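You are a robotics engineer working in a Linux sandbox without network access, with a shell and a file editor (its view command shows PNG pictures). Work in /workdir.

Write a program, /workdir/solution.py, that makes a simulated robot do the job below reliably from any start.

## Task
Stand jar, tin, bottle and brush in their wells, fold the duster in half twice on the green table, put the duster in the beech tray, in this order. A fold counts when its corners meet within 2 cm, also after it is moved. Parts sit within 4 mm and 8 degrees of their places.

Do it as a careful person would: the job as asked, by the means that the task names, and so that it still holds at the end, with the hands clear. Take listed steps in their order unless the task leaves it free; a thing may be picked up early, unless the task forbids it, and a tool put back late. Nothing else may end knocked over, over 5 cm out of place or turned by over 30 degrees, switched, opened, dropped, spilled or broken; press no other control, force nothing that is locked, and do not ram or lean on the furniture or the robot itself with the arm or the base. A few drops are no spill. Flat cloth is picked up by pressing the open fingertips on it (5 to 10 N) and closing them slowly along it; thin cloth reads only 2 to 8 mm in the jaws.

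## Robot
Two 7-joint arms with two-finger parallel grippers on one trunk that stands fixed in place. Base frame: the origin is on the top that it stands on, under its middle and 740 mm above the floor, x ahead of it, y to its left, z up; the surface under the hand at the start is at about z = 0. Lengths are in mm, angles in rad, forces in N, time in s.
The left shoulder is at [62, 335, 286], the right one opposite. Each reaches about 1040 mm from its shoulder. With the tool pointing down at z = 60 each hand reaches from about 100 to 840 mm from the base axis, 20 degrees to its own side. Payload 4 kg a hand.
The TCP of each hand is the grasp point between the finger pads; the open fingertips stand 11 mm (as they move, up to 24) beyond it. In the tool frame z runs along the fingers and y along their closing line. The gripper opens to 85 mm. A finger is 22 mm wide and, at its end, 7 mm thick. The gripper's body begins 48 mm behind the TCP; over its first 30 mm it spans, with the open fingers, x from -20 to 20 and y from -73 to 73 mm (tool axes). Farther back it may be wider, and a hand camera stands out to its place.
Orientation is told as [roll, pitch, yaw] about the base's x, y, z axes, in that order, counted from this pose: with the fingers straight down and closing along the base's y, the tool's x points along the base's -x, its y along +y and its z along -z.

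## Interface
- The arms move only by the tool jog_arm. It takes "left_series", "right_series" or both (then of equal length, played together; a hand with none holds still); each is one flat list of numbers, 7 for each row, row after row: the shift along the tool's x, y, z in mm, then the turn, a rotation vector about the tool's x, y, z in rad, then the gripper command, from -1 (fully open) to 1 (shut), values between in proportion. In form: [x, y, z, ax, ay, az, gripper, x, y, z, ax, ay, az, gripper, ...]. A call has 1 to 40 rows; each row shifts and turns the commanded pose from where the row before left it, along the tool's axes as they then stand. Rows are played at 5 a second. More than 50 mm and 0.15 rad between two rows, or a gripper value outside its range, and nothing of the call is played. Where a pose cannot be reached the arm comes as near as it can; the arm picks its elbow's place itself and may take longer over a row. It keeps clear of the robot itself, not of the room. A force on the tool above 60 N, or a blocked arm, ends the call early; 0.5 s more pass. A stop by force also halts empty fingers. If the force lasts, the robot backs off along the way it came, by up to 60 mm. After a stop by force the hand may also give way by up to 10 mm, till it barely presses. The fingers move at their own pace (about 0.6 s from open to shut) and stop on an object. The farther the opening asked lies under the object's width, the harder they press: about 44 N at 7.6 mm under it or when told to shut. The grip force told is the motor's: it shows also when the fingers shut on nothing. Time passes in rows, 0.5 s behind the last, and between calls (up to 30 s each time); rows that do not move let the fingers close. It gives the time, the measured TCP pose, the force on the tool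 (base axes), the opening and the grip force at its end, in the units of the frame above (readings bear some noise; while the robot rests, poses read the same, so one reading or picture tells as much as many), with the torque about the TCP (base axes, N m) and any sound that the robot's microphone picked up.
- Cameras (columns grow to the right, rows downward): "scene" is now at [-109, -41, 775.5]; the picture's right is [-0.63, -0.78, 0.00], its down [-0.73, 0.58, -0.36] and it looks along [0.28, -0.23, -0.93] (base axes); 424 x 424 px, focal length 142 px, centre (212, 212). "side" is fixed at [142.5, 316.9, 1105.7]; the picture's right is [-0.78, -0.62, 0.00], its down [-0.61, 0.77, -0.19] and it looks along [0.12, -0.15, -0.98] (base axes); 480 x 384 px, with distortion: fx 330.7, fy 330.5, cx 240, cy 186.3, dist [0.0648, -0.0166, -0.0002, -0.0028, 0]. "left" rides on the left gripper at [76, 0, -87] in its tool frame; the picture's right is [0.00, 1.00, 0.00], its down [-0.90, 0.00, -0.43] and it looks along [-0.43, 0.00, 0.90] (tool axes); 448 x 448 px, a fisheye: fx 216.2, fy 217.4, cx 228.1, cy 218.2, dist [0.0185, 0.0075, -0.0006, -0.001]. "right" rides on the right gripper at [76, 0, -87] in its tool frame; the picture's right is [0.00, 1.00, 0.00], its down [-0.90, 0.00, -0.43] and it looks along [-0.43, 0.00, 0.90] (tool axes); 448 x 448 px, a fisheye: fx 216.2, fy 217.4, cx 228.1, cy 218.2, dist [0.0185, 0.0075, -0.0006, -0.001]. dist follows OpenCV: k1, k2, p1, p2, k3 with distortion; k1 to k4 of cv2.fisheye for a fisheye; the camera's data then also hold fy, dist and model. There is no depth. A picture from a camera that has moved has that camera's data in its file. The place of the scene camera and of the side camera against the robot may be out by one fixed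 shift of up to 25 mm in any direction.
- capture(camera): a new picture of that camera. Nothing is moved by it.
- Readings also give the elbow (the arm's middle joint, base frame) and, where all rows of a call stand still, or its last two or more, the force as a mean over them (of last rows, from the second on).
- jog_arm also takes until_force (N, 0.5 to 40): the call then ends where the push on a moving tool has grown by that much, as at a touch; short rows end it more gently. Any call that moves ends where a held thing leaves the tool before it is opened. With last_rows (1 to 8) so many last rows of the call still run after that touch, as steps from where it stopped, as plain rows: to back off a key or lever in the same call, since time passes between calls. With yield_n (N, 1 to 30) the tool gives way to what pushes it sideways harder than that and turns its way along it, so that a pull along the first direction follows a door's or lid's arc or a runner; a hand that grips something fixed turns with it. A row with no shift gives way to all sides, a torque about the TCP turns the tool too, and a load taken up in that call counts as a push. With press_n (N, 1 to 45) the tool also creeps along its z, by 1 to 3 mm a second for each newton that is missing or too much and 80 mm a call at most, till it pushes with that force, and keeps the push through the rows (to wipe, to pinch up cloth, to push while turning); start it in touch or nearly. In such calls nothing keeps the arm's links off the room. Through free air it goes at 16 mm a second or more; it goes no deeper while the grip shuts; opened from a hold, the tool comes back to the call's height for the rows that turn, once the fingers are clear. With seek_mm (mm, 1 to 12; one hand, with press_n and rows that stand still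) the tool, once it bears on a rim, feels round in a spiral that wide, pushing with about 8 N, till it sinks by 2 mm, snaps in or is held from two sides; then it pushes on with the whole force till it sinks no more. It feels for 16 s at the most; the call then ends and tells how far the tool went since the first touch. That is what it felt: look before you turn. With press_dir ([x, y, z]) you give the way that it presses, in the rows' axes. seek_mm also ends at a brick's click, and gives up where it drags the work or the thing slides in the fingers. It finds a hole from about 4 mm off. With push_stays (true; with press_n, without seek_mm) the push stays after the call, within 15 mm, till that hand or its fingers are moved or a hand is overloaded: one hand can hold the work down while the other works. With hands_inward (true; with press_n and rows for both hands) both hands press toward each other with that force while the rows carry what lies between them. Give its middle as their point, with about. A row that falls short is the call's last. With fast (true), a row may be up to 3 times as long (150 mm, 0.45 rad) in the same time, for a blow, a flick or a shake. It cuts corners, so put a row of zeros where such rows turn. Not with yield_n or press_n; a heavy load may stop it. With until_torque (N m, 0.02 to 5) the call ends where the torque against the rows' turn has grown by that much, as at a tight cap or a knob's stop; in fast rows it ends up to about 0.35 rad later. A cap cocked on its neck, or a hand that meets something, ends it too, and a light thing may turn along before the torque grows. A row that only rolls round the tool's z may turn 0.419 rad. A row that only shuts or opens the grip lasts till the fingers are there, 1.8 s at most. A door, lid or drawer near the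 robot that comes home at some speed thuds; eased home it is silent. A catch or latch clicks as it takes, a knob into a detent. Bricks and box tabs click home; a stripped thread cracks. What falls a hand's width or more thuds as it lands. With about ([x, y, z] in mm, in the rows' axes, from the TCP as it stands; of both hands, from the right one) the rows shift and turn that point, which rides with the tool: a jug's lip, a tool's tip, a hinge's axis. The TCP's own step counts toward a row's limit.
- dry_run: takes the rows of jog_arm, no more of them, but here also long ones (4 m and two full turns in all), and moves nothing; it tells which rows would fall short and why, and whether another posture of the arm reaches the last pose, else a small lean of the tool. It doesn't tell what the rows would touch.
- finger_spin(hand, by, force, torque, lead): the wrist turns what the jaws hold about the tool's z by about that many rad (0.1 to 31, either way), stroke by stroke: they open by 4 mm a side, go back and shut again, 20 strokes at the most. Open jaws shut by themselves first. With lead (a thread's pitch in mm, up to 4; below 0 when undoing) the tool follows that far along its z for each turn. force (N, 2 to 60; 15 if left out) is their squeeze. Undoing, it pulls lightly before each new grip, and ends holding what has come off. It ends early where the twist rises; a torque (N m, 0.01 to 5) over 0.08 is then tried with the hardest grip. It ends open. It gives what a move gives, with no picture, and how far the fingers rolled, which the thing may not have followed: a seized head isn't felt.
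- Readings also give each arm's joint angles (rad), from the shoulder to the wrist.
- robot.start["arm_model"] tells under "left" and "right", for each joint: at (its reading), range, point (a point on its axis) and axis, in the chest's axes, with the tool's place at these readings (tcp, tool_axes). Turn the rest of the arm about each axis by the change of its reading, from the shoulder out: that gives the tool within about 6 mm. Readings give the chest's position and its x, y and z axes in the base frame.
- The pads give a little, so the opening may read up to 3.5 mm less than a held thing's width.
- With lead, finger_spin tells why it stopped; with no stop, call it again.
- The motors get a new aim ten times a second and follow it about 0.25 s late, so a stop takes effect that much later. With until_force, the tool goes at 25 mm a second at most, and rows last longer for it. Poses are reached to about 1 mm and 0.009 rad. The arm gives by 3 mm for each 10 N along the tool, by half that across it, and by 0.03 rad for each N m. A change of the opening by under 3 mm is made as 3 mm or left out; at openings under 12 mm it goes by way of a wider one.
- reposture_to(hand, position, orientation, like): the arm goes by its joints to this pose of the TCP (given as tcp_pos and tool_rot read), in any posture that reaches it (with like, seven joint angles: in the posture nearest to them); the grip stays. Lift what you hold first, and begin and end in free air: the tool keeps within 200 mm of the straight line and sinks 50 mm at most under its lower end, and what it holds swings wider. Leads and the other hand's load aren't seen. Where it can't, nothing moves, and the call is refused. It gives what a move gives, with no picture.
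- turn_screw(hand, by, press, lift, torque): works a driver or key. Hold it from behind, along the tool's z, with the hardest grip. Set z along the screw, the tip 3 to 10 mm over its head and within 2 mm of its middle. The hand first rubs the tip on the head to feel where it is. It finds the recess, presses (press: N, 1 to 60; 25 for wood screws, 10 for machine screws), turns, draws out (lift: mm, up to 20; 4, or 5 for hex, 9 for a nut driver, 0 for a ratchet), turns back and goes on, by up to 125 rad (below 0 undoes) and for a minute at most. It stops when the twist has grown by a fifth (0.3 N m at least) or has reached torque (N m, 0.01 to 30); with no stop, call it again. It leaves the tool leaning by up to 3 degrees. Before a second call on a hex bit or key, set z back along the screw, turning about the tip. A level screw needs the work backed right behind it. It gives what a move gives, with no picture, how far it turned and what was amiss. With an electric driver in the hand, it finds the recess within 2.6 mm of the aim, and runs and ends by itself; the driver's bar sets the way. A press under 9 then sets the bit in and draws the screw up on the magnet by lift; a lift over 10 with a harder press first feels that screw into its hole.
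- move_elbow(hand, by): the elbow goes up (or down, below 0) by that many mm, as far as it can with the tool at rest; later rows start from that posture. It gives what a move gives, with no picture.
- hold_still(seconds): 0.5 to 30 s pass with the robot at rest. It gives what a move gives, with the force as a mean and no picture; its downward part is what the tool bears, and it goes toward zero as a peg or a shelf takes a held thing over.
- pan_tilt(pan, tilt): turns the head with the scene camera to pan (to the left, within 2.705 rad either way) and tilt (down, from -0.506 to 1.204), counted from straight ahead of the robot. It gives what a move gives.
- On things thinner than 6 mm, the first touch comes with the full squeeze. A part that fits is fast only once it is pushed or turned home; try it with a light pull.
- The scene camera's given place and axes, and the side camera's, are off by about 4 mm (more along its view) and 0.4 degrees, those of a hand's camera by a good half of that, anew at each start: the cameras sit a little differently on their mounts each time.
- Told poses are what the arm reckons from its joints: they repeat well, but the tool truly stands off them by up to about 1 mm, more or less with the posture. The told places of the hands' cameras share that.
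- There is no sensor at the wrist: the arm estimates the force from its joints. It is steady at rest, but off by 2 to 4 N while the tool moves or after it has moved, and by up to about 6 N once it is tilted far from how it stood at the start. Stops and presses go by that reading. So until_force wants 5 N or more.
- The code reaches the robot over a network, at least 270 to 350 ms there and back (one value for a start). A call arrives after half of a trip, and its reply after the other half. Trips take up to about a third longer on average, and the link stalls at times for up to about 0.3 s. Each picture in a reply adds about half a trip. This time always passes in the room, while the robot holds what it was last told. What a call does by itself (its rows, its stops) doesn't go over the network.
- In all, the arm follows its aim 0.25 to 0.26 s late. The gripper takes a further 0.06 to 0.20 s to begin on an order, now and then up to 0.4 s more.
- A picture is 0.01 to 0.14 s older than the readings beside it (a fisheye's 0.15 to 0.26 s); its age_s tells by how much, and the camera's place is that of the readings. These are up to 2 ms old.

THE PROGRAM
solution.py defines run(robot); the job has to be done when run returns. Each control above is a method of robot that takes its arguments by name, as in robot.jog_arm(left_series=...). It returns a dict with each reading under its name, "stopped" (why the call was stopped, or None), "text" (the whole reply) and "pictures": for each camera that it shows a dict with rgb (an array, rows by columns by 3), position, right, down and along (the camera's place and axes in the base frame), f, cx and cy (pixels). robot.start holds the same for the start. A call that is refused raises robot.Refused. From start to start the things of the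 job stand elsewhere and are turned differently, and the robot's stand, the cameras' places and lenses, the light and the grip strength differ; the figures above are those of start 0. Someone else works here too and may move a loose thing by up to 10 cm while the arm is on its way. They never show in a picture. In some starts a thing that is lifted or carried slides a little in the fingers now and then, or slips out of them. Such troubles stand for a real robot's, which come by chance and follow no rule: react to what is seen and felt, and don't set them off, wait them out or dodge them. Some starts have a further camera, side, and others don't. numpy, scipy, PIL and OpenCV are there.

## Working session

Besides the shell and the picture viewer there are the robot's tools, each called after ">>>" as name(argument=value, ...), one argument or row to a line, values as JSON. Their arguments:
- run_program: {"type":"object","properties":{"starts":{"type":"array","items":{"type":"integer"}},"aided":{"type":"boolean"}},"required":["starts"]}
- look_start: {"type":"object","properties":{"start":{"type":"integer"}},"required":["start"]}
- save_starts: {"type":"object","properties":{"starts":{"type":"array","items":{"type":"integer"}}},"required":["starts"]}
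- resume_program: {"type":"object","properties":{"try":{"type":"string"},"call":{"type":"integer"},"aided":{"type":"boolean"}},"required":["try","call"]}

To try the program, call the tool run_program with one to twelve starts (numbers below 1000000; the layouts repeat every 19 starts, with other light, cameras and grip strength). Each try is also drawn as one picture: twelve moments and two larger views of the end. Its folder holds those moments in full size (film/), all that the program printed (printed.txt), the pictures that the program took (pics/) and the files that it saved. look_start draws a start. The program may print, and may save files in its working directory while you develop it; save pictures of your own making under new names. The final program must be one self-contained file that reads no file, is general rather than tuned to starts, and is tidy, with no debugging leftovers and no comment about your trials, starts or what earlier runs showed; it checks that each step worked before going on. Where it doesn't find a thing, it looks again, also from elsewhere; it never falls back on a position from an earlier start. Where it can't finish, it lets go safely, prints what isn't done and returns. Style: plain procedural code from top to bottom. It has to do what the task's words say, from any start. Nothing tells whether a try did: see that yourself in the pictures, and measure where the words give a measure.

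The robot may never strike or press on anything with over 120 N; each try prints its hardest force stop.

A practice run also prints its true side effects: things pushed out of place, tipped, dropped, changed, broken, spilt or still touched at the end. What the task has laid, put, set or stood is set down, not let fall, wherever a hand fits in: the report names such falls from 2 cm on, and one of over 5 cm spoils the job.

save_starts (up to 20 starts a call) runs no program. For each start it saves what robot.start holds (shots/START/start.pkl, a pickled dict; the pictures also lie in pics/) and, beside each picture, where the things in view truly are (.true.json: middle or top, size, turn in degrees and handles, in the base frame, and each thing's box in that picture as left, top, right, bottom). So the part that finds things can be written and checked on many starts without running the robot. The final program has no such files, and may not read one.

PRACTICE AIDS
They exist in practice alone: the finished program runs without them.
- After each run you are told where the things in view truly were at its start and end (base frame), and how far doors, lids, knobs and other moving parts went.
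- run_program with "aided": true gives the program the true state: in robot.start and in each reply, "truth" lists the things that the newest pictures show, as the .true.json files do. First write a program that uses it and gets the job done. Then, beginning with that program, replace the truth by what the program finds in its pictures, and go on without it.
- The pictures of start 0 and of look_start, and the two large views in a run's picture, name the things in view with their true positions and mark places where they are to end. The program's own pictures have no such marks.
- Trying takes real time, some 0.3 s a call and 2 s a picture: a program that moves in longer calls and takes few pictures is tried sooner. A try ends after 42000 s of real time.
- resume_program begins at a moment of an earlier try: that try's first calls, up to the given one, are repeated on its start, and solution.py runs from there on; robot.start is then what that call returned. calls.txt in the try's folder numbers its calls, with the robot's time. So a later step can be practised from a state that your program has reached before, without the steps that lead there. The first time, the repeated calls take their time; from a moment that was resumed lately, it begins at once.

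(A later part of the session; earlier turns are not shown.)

```bash
cd /workdir; cat src/a_geometry.py; sed -n 1,120p src/d_vision.py; cat dev/lib.py dev/states.py dev/fake.py | head -150
```

```text
"""Stand four things in their wells, fold the duster twice and lay it in the tray.

Lengths are in mm, angles in rad, places in the robot's base frame.
A pose is a pair: the TCP and the matrix of the tool's axes.
"""
import collections
import itertools
import math

import cv2
import numpy as np
from scipy import ndimage
from scipy.optimize import least_squares, minimize
from scipy.spatial.transform import Rotation

HANDS = ("left", "right")
OTHER = {"left": "right", "right": "left"}
SIDE = {"left": 1, "right": -1}
UP = np.array([0.0, 0.0, 1.0])
TOOL_DOWN = np.diag([-1.0, 1.0, -1.0])

# The robot: shoulders, the lengths of upper arm, forearm and hand, and balls (x, y, z, radius) that cover the head's mast.
SHOULDER = {"left": np.array([60.0, 330.0, 286.0]), "right": np.array([60.0, -330.0, 286.0])}
UPPER_ARM, FOREARM, HAND = 420.8, 314.3, 309.5
MAST = np.array([[0, 0, 20, 54], [45, 0, 90, 42], [0, 0, 80, 48], [-55, 0, 90, 42], [-110, 0, 100, 48], [-100, 0, 750, 80]]
                + [[8 - 0.19 * z, 0, z, 32] for z in range(140, 700, 40)])
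CAMERA_AT = np.array([76.0, 0.0, -87.0])
NO_LOAD = np.zeros((0, 3))

# What the program knows while it runs: the robot's state and the things that it has found.
arm = {}
scene = {}


class Trouble(Exception):
    """A step did not work."""


# ---------------------------------------------------------------- geometry

def norm(v):
    return np.linalg.norm(v, axis=-1)


def unit(v):
    v = np.asarray(v, float)
    return v / (norm(v)[..., None] + 1e-12)


def at_height(p, z=0.0):
    """The points p, set to the height z."""
    p = np.asarray(p, float)
    return np.concatenate([p[..., :2], np.zeros_like(p[..., :1]) + np.asarray(z)[..., None]], -1)


def heading(angle):
    """The level unit vector at this angle from the base's x."""
    return np.stack([np.cos(angle), np.sin(angle), np.zeros_like(angle, float)], -1)


def angle_of(v):
    return np.arctan2(v[..., 1], v[..., 0])


def across(v):
    """v turned a quarter turn to the left."""
    return np.cross(UP, v)


def wrap(angle):
    return (angle + np.pi) % (2 * np.pi) - np.pi


def turn(vector):
    """The matrices of these rotation vectors."""
    vector = np.asarray(vector, float)
    return Rotation.from_rotvec(vector.reshape(-1, 3)).as_matrix().reshape(vector.shape + (3,))


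def turn_between(a, b):
    """The rotation vector, in a's axes, that takes the axes a to the axes b."""
    return Rotation.from_matrix(a.T @ b).as_rotvec()


def tool_axes(facing, lean=(0.0, 0.0, 0.0)):
    """Tool axes with the camera toward the angle `facing` and the wrist leaning along the level vector `lean`."""
    x = heading(np.asarray(facing, float))
    upright = np.stack([x, -across(x), np.zeros_like(x) - UP], -1)
    return turn(across(np.asarray(lean, float))) @ upright


def tip_length(opening):
    """How far the fingertips stand beyond the TCP."""
    return 24.0 - 13.0 * (opening / 85.0) ** 2.3


def tip_pose(tips, axes, opening=0.0):
    """The pose that brings the point between the fingertips to `tips`."""
    return tips - axes[..., 2] * tip_length(opening), axes


def box_distance(points, box):
    """The level distance of points from a box (middle, angle, length, width); below 0 inside."""
    middle, angle, length, width = box
    offset = np.asarray(points)[..., :2] - middle[:2]
    along = np.abs(offset @ heading(angle)[:2]) - length / 2
    beside = np.abs(offset @ across(heading(angle))[:2]) - width / 2
    return np.hypot(np.maximum(along, 0), np.maximum(beside, 0)) + np.minimum(np.maximum(along, beside), 0)


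# ---------------------------------------------------------------- cameras

# The felt's red, green and blue against its green, as logarithms.
FELT_COLOUR = np.array([-0.245, 0.0, -0.175])


def project(view, points):
    """The pixels (column, row) of points of the base frame."""
    x, y, z = np.moveaxis((np.asarray(points, float) - view["position"]) @ view["axes"], -1, 0)
    if view.get("model") == "fisheye":
        radius = np.hypot(x, y) + 1e-9
        angle = np.arctan2(radius, z)
        scale = angle * np.polyval([*view["dist"][::-1], 1], np.minimum(angle, 1.5) ** 2) / radius
    else:
        scale = 1 / np.maximum(z, 1e-3)
    return np.stack([view["f"] * x * scale + view["cx"], view.get("fy", view["f"]) * y * scale + view["cy"]], -1)


def sample(image, pixels):
    """The image's values at these pixels; 0 outside it."""
    flat = np.clip(pixels, -9, 9999).reshape(-1, 2).astype(np.float32)
    padded = np.zeros(((len(flat) // 1024 + 1) * 1024, 2), np.float32)
    padded[:len(flat)] = flat
    values = cv2.remap(image, padded.reshape(-1, 1024, 2), None, cv2.INTER_LINEAR)
    return values.reshape(len(padded), *image.shape[2:])[:len(flat)].reshape(pixels.shape[:-1] + image.shape[2:])


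def make_view(picture, camera):
    """A picture with its camera's data, and a mask of the part that the robot does not hide."""
    view = dict(picture, camera=camera, position=np.array(picture["position"], float),
                axes=Rotation.from_matrix(np.stack([picture[k] for k in ("right", "down", "along")], 1)).as_matrix(),
                rgb=np.asarray(picture["rgb"])[..., :3].astype(np.float32))
    rows, columns = view["rgb"].shape[:2]
    free = np.zeros((rows, columns), np.uint8)
    free[2:-2, 2:-2] = 1
    if camera in HANDS:
        row, column = np.mgrid[:rows, :columns]
        free[np.hypot(row - view["cy"], column - view["cx"]) > 1.1 * view["f"]] = 0
        low, aside = (row - view["cy"]) / view["f"], np.abs(column - view["cx"]) / view["f"]
        between_fingers = (aside < opening_of(camera) / 270 - 0.02) & (low < 0.5)
        free[(low > 0.07 + 0.6 * np.maximum(aside - 0.55, 0)) & ~between_fingers] = 0
        view["tool"] = pose_of(camera)[1]
        view["position"] += view["tool"] @ scene.get((camera, "mount"), np.zeros(3))
    balls = [(ball[:3], ball[3]) for ball in MAST if camera in HANDS]
    for hand in HANDS:
        balls += list(zip(*arm_balls(hand, pose_of(hand))))[:9 if hand == camera else None]
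    for middle, radius in balls:
        way = middle - view["position"]
        if way @ view["axes"][:, 2] > 1.5 * radius:
            rim = circle_edges(middle, unit(way), 1.15 * radius)[:, 0]
            cv2.fillConvexPoly(free, np.clip(project(view, rim), -3000, 3000).astype(np.int32), 0)
    view["free"] = free.astype(np.float32)
    raw = view["rgb"]
    if "table" in scene:
        balance_colours(view)
    view.update(colours_of(view["rgb"]))
    # Where blue cloth is overexposed, only its red tells it from white.
    lack_of_red = np.minimum(*(rgb[..., 2] - rgb[..., 0] for rgb in (raw, view["rgb"])))
    view["blue"] = np.maximum(view["blue"], above(raw[..., 2], 240, 5) * above(lack_of_red, 20, 10)).astype(np.float32)
    return view


def balance_colours(view):
    """Take the camera's colour cast out of a view, going by the felt."""
    points = grid(scene["table"][0], 750, 10).reshape(-1, 3)
    points = points[(box_distance(points, scene["table"]) < -50) & (unit(points - view["position"])[:, 2] < -0.6)]
    pixels = project(view, points)
    logs = np.log(sample(view["rgb"], pixels[sample(view["free"], pixels) > 0.9]) + 6)
    casts = logs - logs[:, 1:2] - FELT_COLOUR
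    casts = casts[norm(casts) < 0.25]
    if len(casts) > 400:
        scene[view["camera"], "cast"] = np.median(casts, 0)
    view["rgb"] = np.maximum((view["rgb"] + 6) * np.exp(-scene.get((view["camera"], "cast"), 0.0)) - 6, 0).astype(np.float32)


def capture(camera):
    return make_view(arm["robot"].capture(camera=camera)["pictures"][camera], camera)


def above(value, limit, softness):
    """A soft step from 0 to 1 where the value passes the limit."""
    return 0.5 + 0.5 * np.tanh((value - limit) / softness)


def colours_of(rgb):
    """For each colour that matters here, how surely (0 to 1) each pixel shows it."""
    red, light, blue = np.moveaxis(np.log(rgb + 6), -1, 0)
    red, blue = red - light, blue - light
    plain = above(red, -0.09, 0.04) * above(-red, -0.2, 0.06) * above(blue, -0.33, 0.08) * above(-blue, -0.1, 0.05)
    return {"felt": above(-red, 0.14, 0.07) * above(-blue, -0.05, 0.06) * above(blue - red, -0.1, 0.1),
            "wood": above(red, 0.04, 0.07) * above(red - blue, 0.25, 0.1),
            "blue": above(blue, 0.1, 0.06) * above(blue - red, 0.25, 0.1),
            "red": above(red, 0.5, 0.15) * above(red + blue, 0.4, 0.15),
            "yellow": above(-blue - 1.6 * red, 0.22, 0.1) * above(red, -0.06, 0.04) * above(light, 4.3, 0.2),
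            "amber": above(red, 0.3, 0.1) * above(-red - blue, -0.45, 0.15) * above(-light, -4.9, 0.2),
            "pale": plain * above(light, 4.65, 0.15),
            "black": plain * above(-light, -4.7, 0.15),
            "dark": above(-light, -4.45, 0.2)}


def look_at(target, distance, hands=HANDS, slant=0.0, side=None, spin=None):
    """Take a picture with a hand's camera this far from the target.

    As nearly as the arm can, it looks down at this slant, from this side, with the hand spun this far.
    """
    facings, leans, sides = (a.ravel() for a in np.meshgrid(np.arange(20) * np.pi / 10, [0.0, 0.1, 0.2, 0.35, 0.55, 0.75],
                                                            np.arange(12) * np.pi / 6))
    best = None
    for hand in hands:
        bearing = angle_of(target - SHOULDER[hand])
        axes = tool_axes(bearing + facings, leans[:, None] * heading(bearing + sides))
        poses = target - axes[..., 2] * distance - axes @ CAMERA_AT, axes
        points, spins = in_base(poses, np.concatenate([hand_hull(85), arm[hand, "load"]])), wrap(facings)
        costs = (3 * pose_cost(hand, poses) + np.abs(leans - slant)
                 + tight(np.minimum(things_gap(points), points[..., 2].min(-1)), 15, 30)
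                 + 0.03 * np.abs(spins - to_polar(hand, pose_of(hand))[5]) + norm(poses[0] - pose_of(hand)[0]) / 5000
                 + (0.1 * spins ** 2 if spin is None else 0.5 * np.abs(spins - spin))
                 + (0 if side is None else 0.2 * np.abs(wrap(bearing + sides - side))))
import glob,pickle,sys,json,os,time
sys.path.insert(0,'/workdir/dev')
for _f in sorted(glob.glob('/workdir/src/[a-y]_*.py')): exec(compile(open(_f).read(),_f,'exec'))
from layouts import load
def start_views(i):
    s=pickle.load(open(f'/workdir/shots/{i}/start.pkl','rb')); note(s)
    return {c:make_view(p,c) for c,p in s['pictures'].items()}
def bgr(im): return np.clip(im,0,255).astype(np.uint8)[...,::-1].copy()
def sheet(ims,n,out='/workdir/out/t.png',scale=1):
    H=max(i.shape[0] for i in ims); W=max(i.shape[1] for i in ims)
    ims=[cv2.copyMakeBorder(i,0,H-i.shape[0],0,W-i.shape[1],0) for i in ims]
    while len(ims)%n: ims.append(ims[0]*0)
    im=np.vstack([np.hstack(ims[k:k+n]) for k in range(0,len(ims),n)])
    cv2.imwrite(out,cv2.resize(im,None,fx=scale,fy=scale,interpolation=cv2.INTER_AREA if scale<1 else cv2.INTER_CUBIC))
def pkl(path):
    d=pickle.load(open(path,'rb')); note(d['readings']); scene.update(d['scene']); v=make_view(d['picture'],d['camera']); v['truth']=d.get('truth'); return v
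def run_views(run,ks=None):
    fs=sorted(glob.glob(f'/workdir/runs/{run}/v*.pkl'))
    return [pkl(f) for k,f in enumerate(fs,1) if ks is None or k in ks]
_h=open('/workdir/dev/harness.py').read(); exec(_h[_h.index('def draw_sight'):_h.index('# end of shared') if '# end of shared' in _h else None])
def duster_truth(v):
    T=v['truth']; T=T['things'] if isinstance(T,dict) else T
    return [t for t in T if t['name']=='duster'][0]
def old_sight(run,k):
    v=pkl(f'/workdir/runs/{run}/v{k:03d}.pkl'); t=duster_truth(v)
    return read_duster(v,at_height(np.array(t['centre']))),np.array(t['own_corners'])
exec(open('/workdir/dev/lib.py').read())
def states(runs=('132','134')):
    out=[]
    for r in runs:
        for f in sorted(glob.glob(f'/workdir/runs/{r}_*/stow.jsonl')):
            d=f[:-11]; last=None
            for l in open(f):
                D=json.loads(l)
                for E in D['states']:
                    if E.get('C') is None or 'trouble' in E.get('V',{}) or 'close' not in E: continue
                    C=np.array(E['C'],float); g=max(np.linalg.norm(a-b) for a in C for b in C)
                    if g<48: out.append(dict(E,dir=d,g=g,name=d[-11:].replace('_start','_')+E['tag']+str(E['v'])))
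    return out
def view_of(d,k):
    P=pickle.load(open(f'{d}/v{k:03d}.pkl','rb')); scene.update(P['scene']); note(P['readings']|{'pictures':{}})
    for h in HANDS: arm[h,'opening'],arm[h,'load']=85.,NO_LOAD
    v=make_view(P['picture'],P['camera']); T=P['truth']; T=T['things'] if isinstance(T,dict) else T
    v['T']=T; v['C']=np.array([t for t in T if 'duster' in t['name'] and 'centre' in t][0]['own_corners']); return v
def crop(v,m,half=50,size=250,text='',gain=1.3,out=None):
    c=project(v,m); r=half*v['f']/norm(m-v['position']); s=np.linspace(-r,r,size)
    a=0 if out is None else angle_of(np.r_[project(v,m+out*10)-c,0])+np.pi/2
    R=np.array([[np.cos(a),-np.sin(a)],[np.sin(a),np.cos(a)]])
    G=np.stack(np.meshgrid(s,s),-1)@R.T+c
    im=np.clip(sample(v['rgb'],G)*gain,0,255).astype(np.uint8)[...,::-1].copy()
    order=np.argsort(v['C'][:,2])
    for k,q in enumerate(v['C'][order]): cv2.circle(im,tuple(int(x) for x in ((project(v,q)-c)@R+r)/r*size/2),2,((0,0,255),(0,128,255),(0,255,255),(255,0,255))[k],-1)
    cv2.putText(im,text,(2,12),0,.4,(0,255,255)); return im
# a kinematic stand-in for the robot, to catch slips in the code before a long run
import pickle,sys,os,glob
os.makedirs('/tmp/fake',exist_ok=True); os.chdir('/tmp/fake')
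exec(compile(open('/workdir/solution.py').read(),'solution','exec'))
class Fake:
    class Refused(Exception): pass
    def __init__(s,run,k):
        s.run=run; s.load(k); s.start=dict(s.d['readings'],truth=s.d['truth'],pictures={}); s.r=dict(s.start); s.cloth=4.
        s.pose={h:(np.array(s.r[h+'_tcp_pos'],float),Rotation.from_euler('xyz',s.r[h+'_tool_rot']).as_matrix()@TOOL_DOWN) for h in HANDS}
    def load(s,k): s.d=pickle.load(open(f'/workdir/runs/{s.run}/v{k:03d}.pkl','rb'))
    def reply(s,dt):
        s.r=dict(s.r,time_s=s.r['time_s']+dt+.9,stopped=None,text='',truth=s.d['truth'])
        for h in HANDS:
            p,a=s.pose[h]; s.r[h+'_tcp_pos']=p.tolist(); s.r[h+'_tool_rot']=Rotation.from_matrix(a@TOOL_DOWN).as_euler('xyz').tolist()
            s.r[h+'_joint angles']=joint_angles(h,(p,a)).tolist(); s.r[h+'_elbow']=elbow_and_wrist(h,(p,a))[0].tolist()
        return s.r
    def jog_arm(s,left_series=None,right_series=None,**k):
        n=0
        for h,rows in (('left',left_series),('right',right_series)):
            if rows:
                R=np.reshape(rows,(-1,7)); n=len(R); p,a=s.pose[h]; assert n<=40 and norm(R[:,:3]).max()<=50 and norm(R[:,3:6]).max()<=.15
                for r in R: p=p+a@r[:3]; a=a@turn(r[3:6])
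                s.pose[h]=p,a; s.r[h+'_opening']=max(42.5*(1-R[-1,6]),s.cloth)
        return s.reply(n*.2)
    def move_elbow(s,**k): return s.reply(1)
    def hold_still(s,seconds): return s.reply(seconds)
    def reposture_to(s,hand,position,orientation,like):
        s.pose[hand]=np.array(position),Rotation.from_euler('xyz',orientation).as_matrix()@TOOL_DOWN; return s.reply(4)
    def capture(s,camera): return dict(s.reply(0),pictures={camera:s.d['picture']})
def fake(run,k):
    r=Fake(run,k); spy=resume(r,run,k); spy.quiet=True; return r
```

```bash
cd /workdir; grep -ln "def smooth\|def stroke\|def pat\|def square\|def iron" dev/*.py; cat dev/b3.py; cat dev/x50.py | head -70; head -c 1500 runs/139_start110/rec.jsonl
```

```text
dev/x50.py
dev/x51.py
import json,glob,sys,numpy as np
norm=np.linalg.norm
for d in sorted(glob.glob('/workdir/runs/139_*'),key=lambda s:int(s.split('start')[1])):
    out=[]
    for l in open(d+'/rec.jsonl'):
        r=json.loads(l)
        if r['stage']==0 and r['area']>.8 and r['C']:
            C=np.array(r['C']); m=C.mean(0)
            out.append(f"v{r['v']}@{r['t']:.0f}["+' '.join(f"{norm((c-m)[:2])-200:.0f}z{c[2]:.0f}" for c in C)+']')
        elif r['stage']=='flat': out.append('F\n     ')
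    print(d[-3:],' '.join(out))
import random
RNG=random.Random()
class Redo(BaseException): pass
def rel_c(way,origin):
    C=true_corners()
    return None if C is None else np.c_[(C-origin)@way,(C-origin)@across(way),C[:,2]].round().astype(int).tolist()
def g3(C): C=np.array(C); return round(max(norm(a-b) for a in C for b in C))
def state(tag,D,s,out):
    q=quarter_of(s); C=true_corners(); m=at_height(C.mean(0))
    E=dict(tag=tag,v=arm['robot'].k,area=round(s['area'],3),C=rel_c(out,m),q=plain(q),t=arm['readings']['time_s'],call=arm['robot'].n); D['states'].append(E)
    reach=s['outline']@out; tip=s['outline'][reach>reach.max()-6].mean(0)
    try: look_at(tip-out*20+UP*(5+ground(tip)),135); E['close']=arm['robot'].k
    except Trouble: pass
    OUT.append(f'{tag}{g3(E["C"])}'); return g3(E['C'])
def square(s,out,bite,ratio):
    reach,aside=s['outline']@out,s['outline']@across(out); tip=aside[reach>reach.max()-bite]
    point=out*(reach.max()-bite+11)+across(out)*(tip.min()+tip.max())/2; W=min(np.ptp(tip)+14,84.)
    opts=[]
    for hand,spin in itertools.product(HANDS,(0,np.pi)):
        P=pinching(hand,point,angle_of(out)+spin); opts.append((solo_cost(hand,P)+footing_cost(P,W)+3*norm(lean_of(P[1]))**2,hand,P))
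    c,hand,P=min(opts,key=lambda o:o[0])
    if c>2: return None
    approach({hand:over(P,90,W)},W); move(hand,over(P,25,W)); jog({hand:[over(P,-4,W)]},pressing=True,until_force=20)
    w=2*bite*ratio; os_=[*np.arange(W,w,-4.),w,w,w]
    jog({hand:[over(P,-4,o) for o in os_]},{hand:os_},pressing=True); F=arm['readings'][hand+'_contact_force'][2]; got=opening_of(hand)
    jog({hand:[over(P,h,W) for h in (2,4,4,12,40,100)]},{hand:[W]*6})
    return dict(W=round(W),F=F,got=got,lean=round(float(norm(lean_of(P[1]))),2))
_psf=plan_second_fold
def plan_second_fold(half):
    o,c=RNG.choice(((40.,17.5),(56.,24.),(32.,11.))); SECOND_FOLD['opening']=o; arm['again']=[]
    half=dict(half,hem=half['hem']+half['inward']*(c-17.5),fold=half['fold']+half['inward']*(o-40)/2*0.9)
    C=true_corners(); plan=_psf(half)
    arm['fold2']=dict(o=o,C=rel_c(half['inward'],half['hem']),err=float(half['error']),cost=float(plan['cost']),drag=plan.get('drag'),call=arm['robot'].n)
    return plan
_lt=look_at_tray
def look_at_tray(): pass
_record=record
def record(stage,sight,m,smoothed=False):
    _record(stage,sight,m)
    if stage!=2: return
    OUT.pop()
    global TOW_HEIGHT,TOW_LENGTH
    D=dict(f=arm.get('fold2'),again=arm.get('again'),lifted=arm.get('lifted'),states=[],way=arm['plan']['way'].tolist())
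    try:
        if m is None or 'fold' in m: OUT.append('x'+str(max(gaps()))); D['C']=true_corners().tolist(); D['v']=arm['robot'].k; return
        out=-m['closed']; g=state('q',D,sight,out)
        if g>70: raise Redo
        if g>16 or RNG.random()<.4:
            for n in range(2):
                V=dict(bite=RNG.choice((20,28)),ratio=RNG.choice((.8,.5,.2))); V['r']=square(sight,out,V['bite'],V['ratio'])
                if V['r'] is None: break
                sight=look_at_duster(240.,6.); g=state('s',D,sight,out); D['states'][-1]['V']=V
                if g<17 or g>60: break
        if g<36:
            TOW_HEIGHT,TOW_LENGTH=RNG.choice(((85.,145.),(120.,110.))); STOWING[:2,1]=TOW_HEIGHT,(72 if TOW_HEIGHT<100 else 85)
            _lt(); stow(sight,m); p=arm['plan']; D['tow']=dict(h=TOW_HEIGHT,cost=float(p['cost']),lifted=arm['lifted'],n=len(p['path'][0]))
            sight=look_at_duster(240.,6.); state('t',D,sight,-p['way']); D['tray']=plain(dict(m=scene['solids']['tray'][0][0],way=p['way']))
        raise Redo
    finally: open('stow.jsonl','a').write(json.dumps(D,default=float)+'\n')
_fs=fold_and_stow
def fold_and_stow():
    while True:
        try: _fs()
        except Redo: pass
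CAP=1300
_run=run
def run(robot):
    if robot.start['time_s']<5: return _run(robot)
    spy=resume(robot,'062_start11',6); spy.quiet=True; arm['plan']=dict(way=UP); RNG.seed(3)
    s=look_at_duster(240.,6.)
{"stage": 0, "v": 31, "call": 97, "t": 251.4, "area": 0.15935239973701512, "smoothed": false, "C": [[464.0, 505.0, 1.0], [573.0, 539.0, 9.0], [604.0, 497.0, 1.0], [409.0, 470.0, 1.0]], "m": null, "plan": {}, "lifted": null, "shut": null, "tray": false}
{"stage": 0, "v": 33, "call": 110, "t": 292.5, "area": 0.31660913872452334, "smoothed": false, "C": [[303.0, 155.0, 3.0], [395.0, 177.0, 1.0], [403.0, 428.0, 28.0], [288.0, 333.0, 1.0]], "m": null, "plan": {}, "lifted": [3.8], "shut": [7.7], "tray": false}
{"stage": 0, "v": 34, "call": 128, "t": 349.2, "area": 0.7179076265614727, "smoothed": false, "C": [[278.0, 98.0, 1.0], [295.0, 308.0, 3.0], [244.0, 536.0, 2.0], [431.0, 330.0, 1.0]], "m": null, "plan": {"span": 330.0, "width": 380.0, "hang": 250.0, "drag": 40.0, "draw": 0.0, "tilt": 0.0, "leads": [0.0, 0.0], "depth": 1.0, "tries": 3, "thickness": [0.0, 85.0], "opening": 38.0, "release": 30.0, "step": 30.0, "cost": 3.289, "first": "left", "middle": [324.371, 322.524, 0.0], "way": [-0.995, -0.1, 0.0]}, "lifted": [2.6, 2.9], "shut": [2.6, 2.9], "tray": false, "leans": [[0.11, 0.35, 0.0], [0.02, -0.2, 0.0]], "swing": 0.41452232479407813, "takeleans": [[0.06, 0.19, 0.0], [-0.06, -0.19, 0.0]]}
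{"stage": 0, "v": 35, "call": 148, "t": 424.2, "area": 0.9418556870479947, "smoothed": false, "C": [[451.0, -107.0, -4.0], [221.0, 92.0, 1.0], [418.0, 327.0, 3.0], [590.0, 117.0, 1.0]], "m": null, "plan": {"span": 176.0, "width": 312.0, "hang": 278.0, "drag": 70.0, "draw": 90.0, "tilt": 0.0,
```

```bash
cd /workdir; python3 dev/b3.py | cut -c1-420; grep -n "smooth\|stroke" dev/x*.py | cut -c1-160 | head -20
```

```text
t99 v39@527[-13z18 -63z4 18z1 -72z1] v40@605[12z18 5z2 14z1 -12z1] v41@646[12z18 5z2 14z1 -12z1] v45@720[11z18 7z2 14z4 -19z1] v46@803[13z17 0z1 13z1 -13z1] v47@877[-2z17 11z2 -33z1 -36z1] v48@950[7z16 -0z4 17z1 -20z1] v49@1024[19z13 -85z1 -1z-6 -66z8] v58@1550[-21z1 -44z16 -33z2 -25z25] v60@1708[15z1 -41z7 4z6 -19z24] v61@1788[15z1 8z1 19z5 7z14] F
      v70@2252[-23z41 -29z22 -15z7 -22z9] v71@2271[-23z41 -29z22 -15z7 -22z9] v72@2321[30z-15 -65z7 2z4 -31z1] v73@2381[10z8 9z14 14z2 -13z1] v74@2443[18z4 -5z3 17z2 9z1] v75@2517[-1z7 8z6 10z3 -8z1] v77@2611[-3z2 7z7 8z3 -7z1] v79@2697[0z1 5z7 8z3 -11z1] v80@2773[25z5 -0z13 6z7 -21z2] F
     
100 v63@717[-22z1 -8z1 1z8 8z1] v64@785[22z1 13z1 16z14 2z1] v65@845[17z-25 -17z7 12z7 1z10] v66@905[22z6 16z1 14z10 6z8] F
      v96@1775[15z-22 -5z-13 14z1 3z18] v97@1847[20z8 11z1 12z6 6z12] F
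      v112@2308[23z1 -11z1 12z2 -3z14] v113@2365[16z0 4z1 18z4 -3z-10] v114@2419[22z2 -2z1 15z3 1z15] v115@2475[16z2 9z1 18z4 -0z-10] v116@2541[-7z1 -11z1 7z4 7z16] v117@2610[20z4 -8z1 8z5 -7z10] v118@2673[20z11 -3z1 15z6 1z16] v119@2738[15z8 9z1 10z1 2z9] v120@2802[16z9 -2z1 17z5 7z13] F
     
102 v43@752[-1z15 18z-10 13z15 8z6] F
      v70@1797[-1z1 -13z1 -9z1 -21z26] v71@1871[-5z5 -14z-1 -22z5 -28z33] v72@1934[6z1 -15z0 -22z3 -51z23] v73@1991[13z1 2z1 8z9 2z1] v74@2064[24z1 14z1 7z17 -2z1] v75@2132[12z-47 -10z-46 -6z15 -18z1] v76@2196[12z1 -73z1 10z6 -10z1] v78@2339[14z2 1z1 13z9 19z1] v79@2398[7z5 1z15 9z-41 -5z-46] v80@2463[14z1 1z4 10z10 1z1] v81@2525[19z3 12z4 1z4 8z-1] F
      v86@2811[-8z1 -29z20 3z7 -4z1] v87@2871[7z1 -11z23 9z-37 -11z-47]
104 v36@594[-1z1 -14z1 18z9 -14z1] v37@659[21z1 -12z1 19z1 -4z1] v38@728[18z1 -4z1 20z1 -7z1] v39@800[14z1 -6z1 16z1 -12z1] v40@862[20z4 -14z1 13z6 -5z1] v41@930[17z1 -6z1 14z3 -14z1] v42@984[19z2 -10z1 12z1 -4z1] v43@1055[15z3 -5z1 14z2 -13z1] v44@1118[15z5 -18z1 15z1 -6z1] v45@1190[13z1 6z1 12z1 -13z1] v46@1244[13z5 -7z1 17z1 -3z1] v47@1312[17z1 2z8 11z4 -28z5] v48@1375[16z9 2z1 11z1 -1z1] v49@1444[13z1 10z6 12z1 -
      v75@1997[8z20 -30z1 12z1 -17z1] v76@2057[17z16 -34z1 12z1 -15z1] v77@2126[14z3 11z1 19z1 -6z1] v78@2190[20z12 -25z1 13z1 -9z1] v79@2257[11z18 2z1 16z1 -30z1] v80@2312[18z16 -22z1 14z1 -8z1] v81@2375[17z5 9z1 16z5 -0z1] v82@2424[20z10 -24z1 12z5 -9z1] v83@2487[13z7 -8z1 14z1 -13z1] v84@2548[16z5 6z1 14z1 -9z1] F
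     
105 v35@538[17z1 2z25 26z1 8z6] F
      v44@777[-23z1 30z21 -92z9 -3z4] v45@841[-7z35 13z7 15z1 12z4] F
      v80@1558[-8z1 -24z1 -72z1 -0z6] v81@1613[12z4 10z20 18z1 6z12] F
      v101@2037[-2z1 -24z5 -0z32 -6z9] v102@2105[7z8 11z19 19z1 4z17] v103@2159[17z1 11z18 19z1 5z2] F
      v126@2609[28z1 -39z14 7z1 -99z1] v127@2687[15z1 -10z11 20z1 -0z2] v128@2742[9z1 -4z15 21z1 -6z19] v129@2808[17z1 -7z15 18z-7 -3z1] v130@2866[19z1 -2z16 18z1 7z3]
108 v41@665[18z1 -7z1 22z0 11z7] v42@720[16z1 3z1 22z1 13z9] F
      v60@1293[-7z-48 -1z1 12z2 -18z11] v62@1429[8z1 9z1 17z1 11z11] F
      v106@2382[-3z2 -5z16 -20z15 0z1] v107@2458[21z2 -40z4 10z6 -5z1] v108@2518[-2z1 13z8 13z8 -8z1] v109@2610[19z11 -102z1 12z12 -34z1] v110@2684[0z1 -27z1 11z10 -27z28] v111@2746[19z10 -0z16 8z23 -19z8] v112@2818[18z19 1z16 6z22 -17z7] v113@2889[9z6 -11z12 14z14 -40z1]
109 v41@750[12z7 8z-8 14z6 -7z16] v42@828[-30z1 -1z1 1z1 15z1] v43@893[24z1 1z1 12z7 5z-4] v44@963[19z1 -2z1 18z-3 -1z19] F
      v79@1990[7z-41 1z8 11z1 -12z1] v80@2078[-73z2 0z4 -20z1 0z-11] v81@2136[-63z1 16z6 -19z-18 -9z1] v82@2210[16z1 5z1 8z1 -9z1] v83@2276[14z4 6z7 16z-4 -12z4] v85@2420[-16z-57 -29z32 -8z1 12z1] v87@2550[-1z2 -17z3 1z-8 6z9] v89@2717[-25z-72 -14z3 -1z1 -35z4] v90@2786[9z-18 1z3 -5z1 -17z1] v91@2856[14z-3 4z4 2z6 -11z1] F
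     
110 v35@424[16z-4 -0z1 20z3 -30z1] F
      v69@860[12z2 -5z2 20z1 -34z11] v70@910[14z1 10z1 9z1 14z2] F
      v91@1391[17z1 -0z13 9z1 -38z1] v92@1449[18z2 -5z4 16z1 -34z3] v93@1502[20z3 -6z4 16z1 -26z1] v94@1545[19z3 -12z4 11z1 -24z1] v95@1617[14z1 2z7 16z1 -27z1] v96@1670[13z1 6z8 17z1 -1z1] v97@1725[17z1 2z1 16z5 -13z4] v98@1778[18z2 5z2 22z1 -21z9] v99@1833[16z1 1z2 19z1 -13z9] v100@1901[14z2 9z3 19z8 -10z3] v101@1947[12z1 2z2 18z1 -1z1] F
     
112 v32@420[-13z1 8z2 7z1 -6z18] v33@479[21z1 16z1 14z4 8z14] v34@538[18z1 -7z1 15z5 -12z1] v35@606[21z1 12z1 19z4 10z1] v36@654[13z2 7z1 19z4 13z1] F
      v58@1115[24z8 8z4 18z10 6z1] F
      v68@1610[16z10 14z1 13z9 7z5] F
      v106@2282[9z1 15z1 8z1 5z1] v108@2352[18z2 15z1 13z1 14z5] F
     
114 v34@394[6z1 12z5 -8z1 -29z1] v35@455[13z3 6z6 11z1 -40z6] v36@523[11z1 -9z1 17z1 -32z6] v37@570[19z2 3z1 21z1 -36z7] v38@632[-0z38 -4z-41 15z1 -7z1] v39@686[15z4 12z4 19z1 -16z1] v40@736[18z4 12z1 19z-5 2z1] v41@812[-2z27 14z2 17z1 -2z1] F
      v46@1002[10z13 11z3 17z1 -21z1] v47@1051[12z7 -4z1 20z8 -7z1] v48@1122[15z12 12z2 18z6 -8z1] v49@1182[18z10 8z3 16z4 -3z1] v50@1249[13z16 12z1 15z5 -10z1] v51@1305[16z12 11z0 19z-9 1z1] v52@1358[9z26 9z3 15z1 -10z2] v53@1413[13z17 3z1 4z8 -4z1] v54@1473[8z25 9z1 10z5 -14z1] F
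      v86@1951[23z1 -34z1 3z6 -19z8] v87@2009[12z1 -41z1 20z1 -9z17] v88@2056[17z1 -20z1 21z3 -3z15] v89@2107[13z9 -10z1 24z3 -12z13] v90@2168[13z4 -12z6 23z-5 -1z21] v91@2225[12z8 10z1 22z1 -3z19] F
      v105@2647[14z15 -60z2 10z5 -22z1] v106@2706[8z24 -9z13 17z2 -8z1] v107@2771[14z21 -9z14 10z4 8z1] v108@2817[-2z30 -25z14 16z1 -54z1] v109@2881[8z27 -9z14 16z5 4z1]
116 v38@562[12z1 -36z1 3z2 -49z1] v39@616[15z1 6z1 23z1 -18z1] v40@693[16z1 3z1 20z2 -13z3] v41@764[21z1 5z1 20z3 -6z1] v42@830[20z1 5z1 17z1 -5z1] v43@889[21z1 4z1 19z1 -7z1] v44@957[21z1 4z1 19z1 -7z1] v45@1020[20z1 4z1 20z2 -7z1] v46@1078[22z1 5z1 19z2 -3z1] F
      v68@1844[16z1 -5z3 4z4 -12z18] v69@1896[17z1 8z2 19z9 -7z18] v70@1963[19z1 2z2 16z1 -3z18] v71@2023[12z3 6z3 21z1 -5z18] v72@2093[16z1 9z2 13z1 2z18] v73@2165[18z1 5z5 19z4 0z17] F
     
117 v36@519[2z1 -5z1 1z5 2z2] v37@578[12z1 13z1 19z14 -7z2] v38@631[18z1 14z1 18z11 16z5] F
      v65@1204[15z1 15z2 6z16 14z3] F
      v68@1324[5z1 -5z0 13z13 11z3] v69@1379[19z1 12z1 9z15 8z1] v70@1442[20z1 -10z3 19z11 -66z1] v71@1506[16z1 6z1 15z14 16z2] v72@1569[14z3 16z11 16z13 13z1] F
      v98@2047[-32z4 -11z11 8z8 10z1] v99@2115[18z1 5z11 15z6 7z1] F
      v123@2572[6z1 2z1 10z1 11z1] v124@2647[16z13 14z1 7z-9 2z1] F
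     
dev/x42.py:2:def record(stage,sight,m,smoothed=False):
dev/x44.py:23:    for back,w0,w1,stroke in V.get('pats',()):
dev/x44.py:26:        if w1!=w0 or stroke: jog({hand:[P(z+V.get('ease',1),w0+(w1-w0)*k/4,stroke*k/4) for k in range(5)]},{hand:[w0+(w1-w0)*k/4 for k in range(5)
dev/x44.py:27:        jog({hand:[P(z+h,w1,stroke) for h in (4,15,60,110)]}); diag(f'pat {back} z{z:.0f} F{F}',way,look=True)
dev/x45.py:8:def touch(hand,point,f,L,w,stroke=np.zeros(3),ease=1.):
dev/x45.py:9:    P=lambda z,x=0:tip_pose(at_height(point+stroke*x,z+TRAY_FLOOR),tool_axes(f,L),w)
dev/x45.py:11:    jog({hand:([P(z+ease,k/4) for k in range(5)] if norm(stroke) else [])+[P(z+h,1) for h in (4,15,60,110)]})
dev/x45.py:66:def record(stage,sight,m,smoothed=False):
dev/x50.py:38:def record(stage,sight,m,smoothed=False):
```

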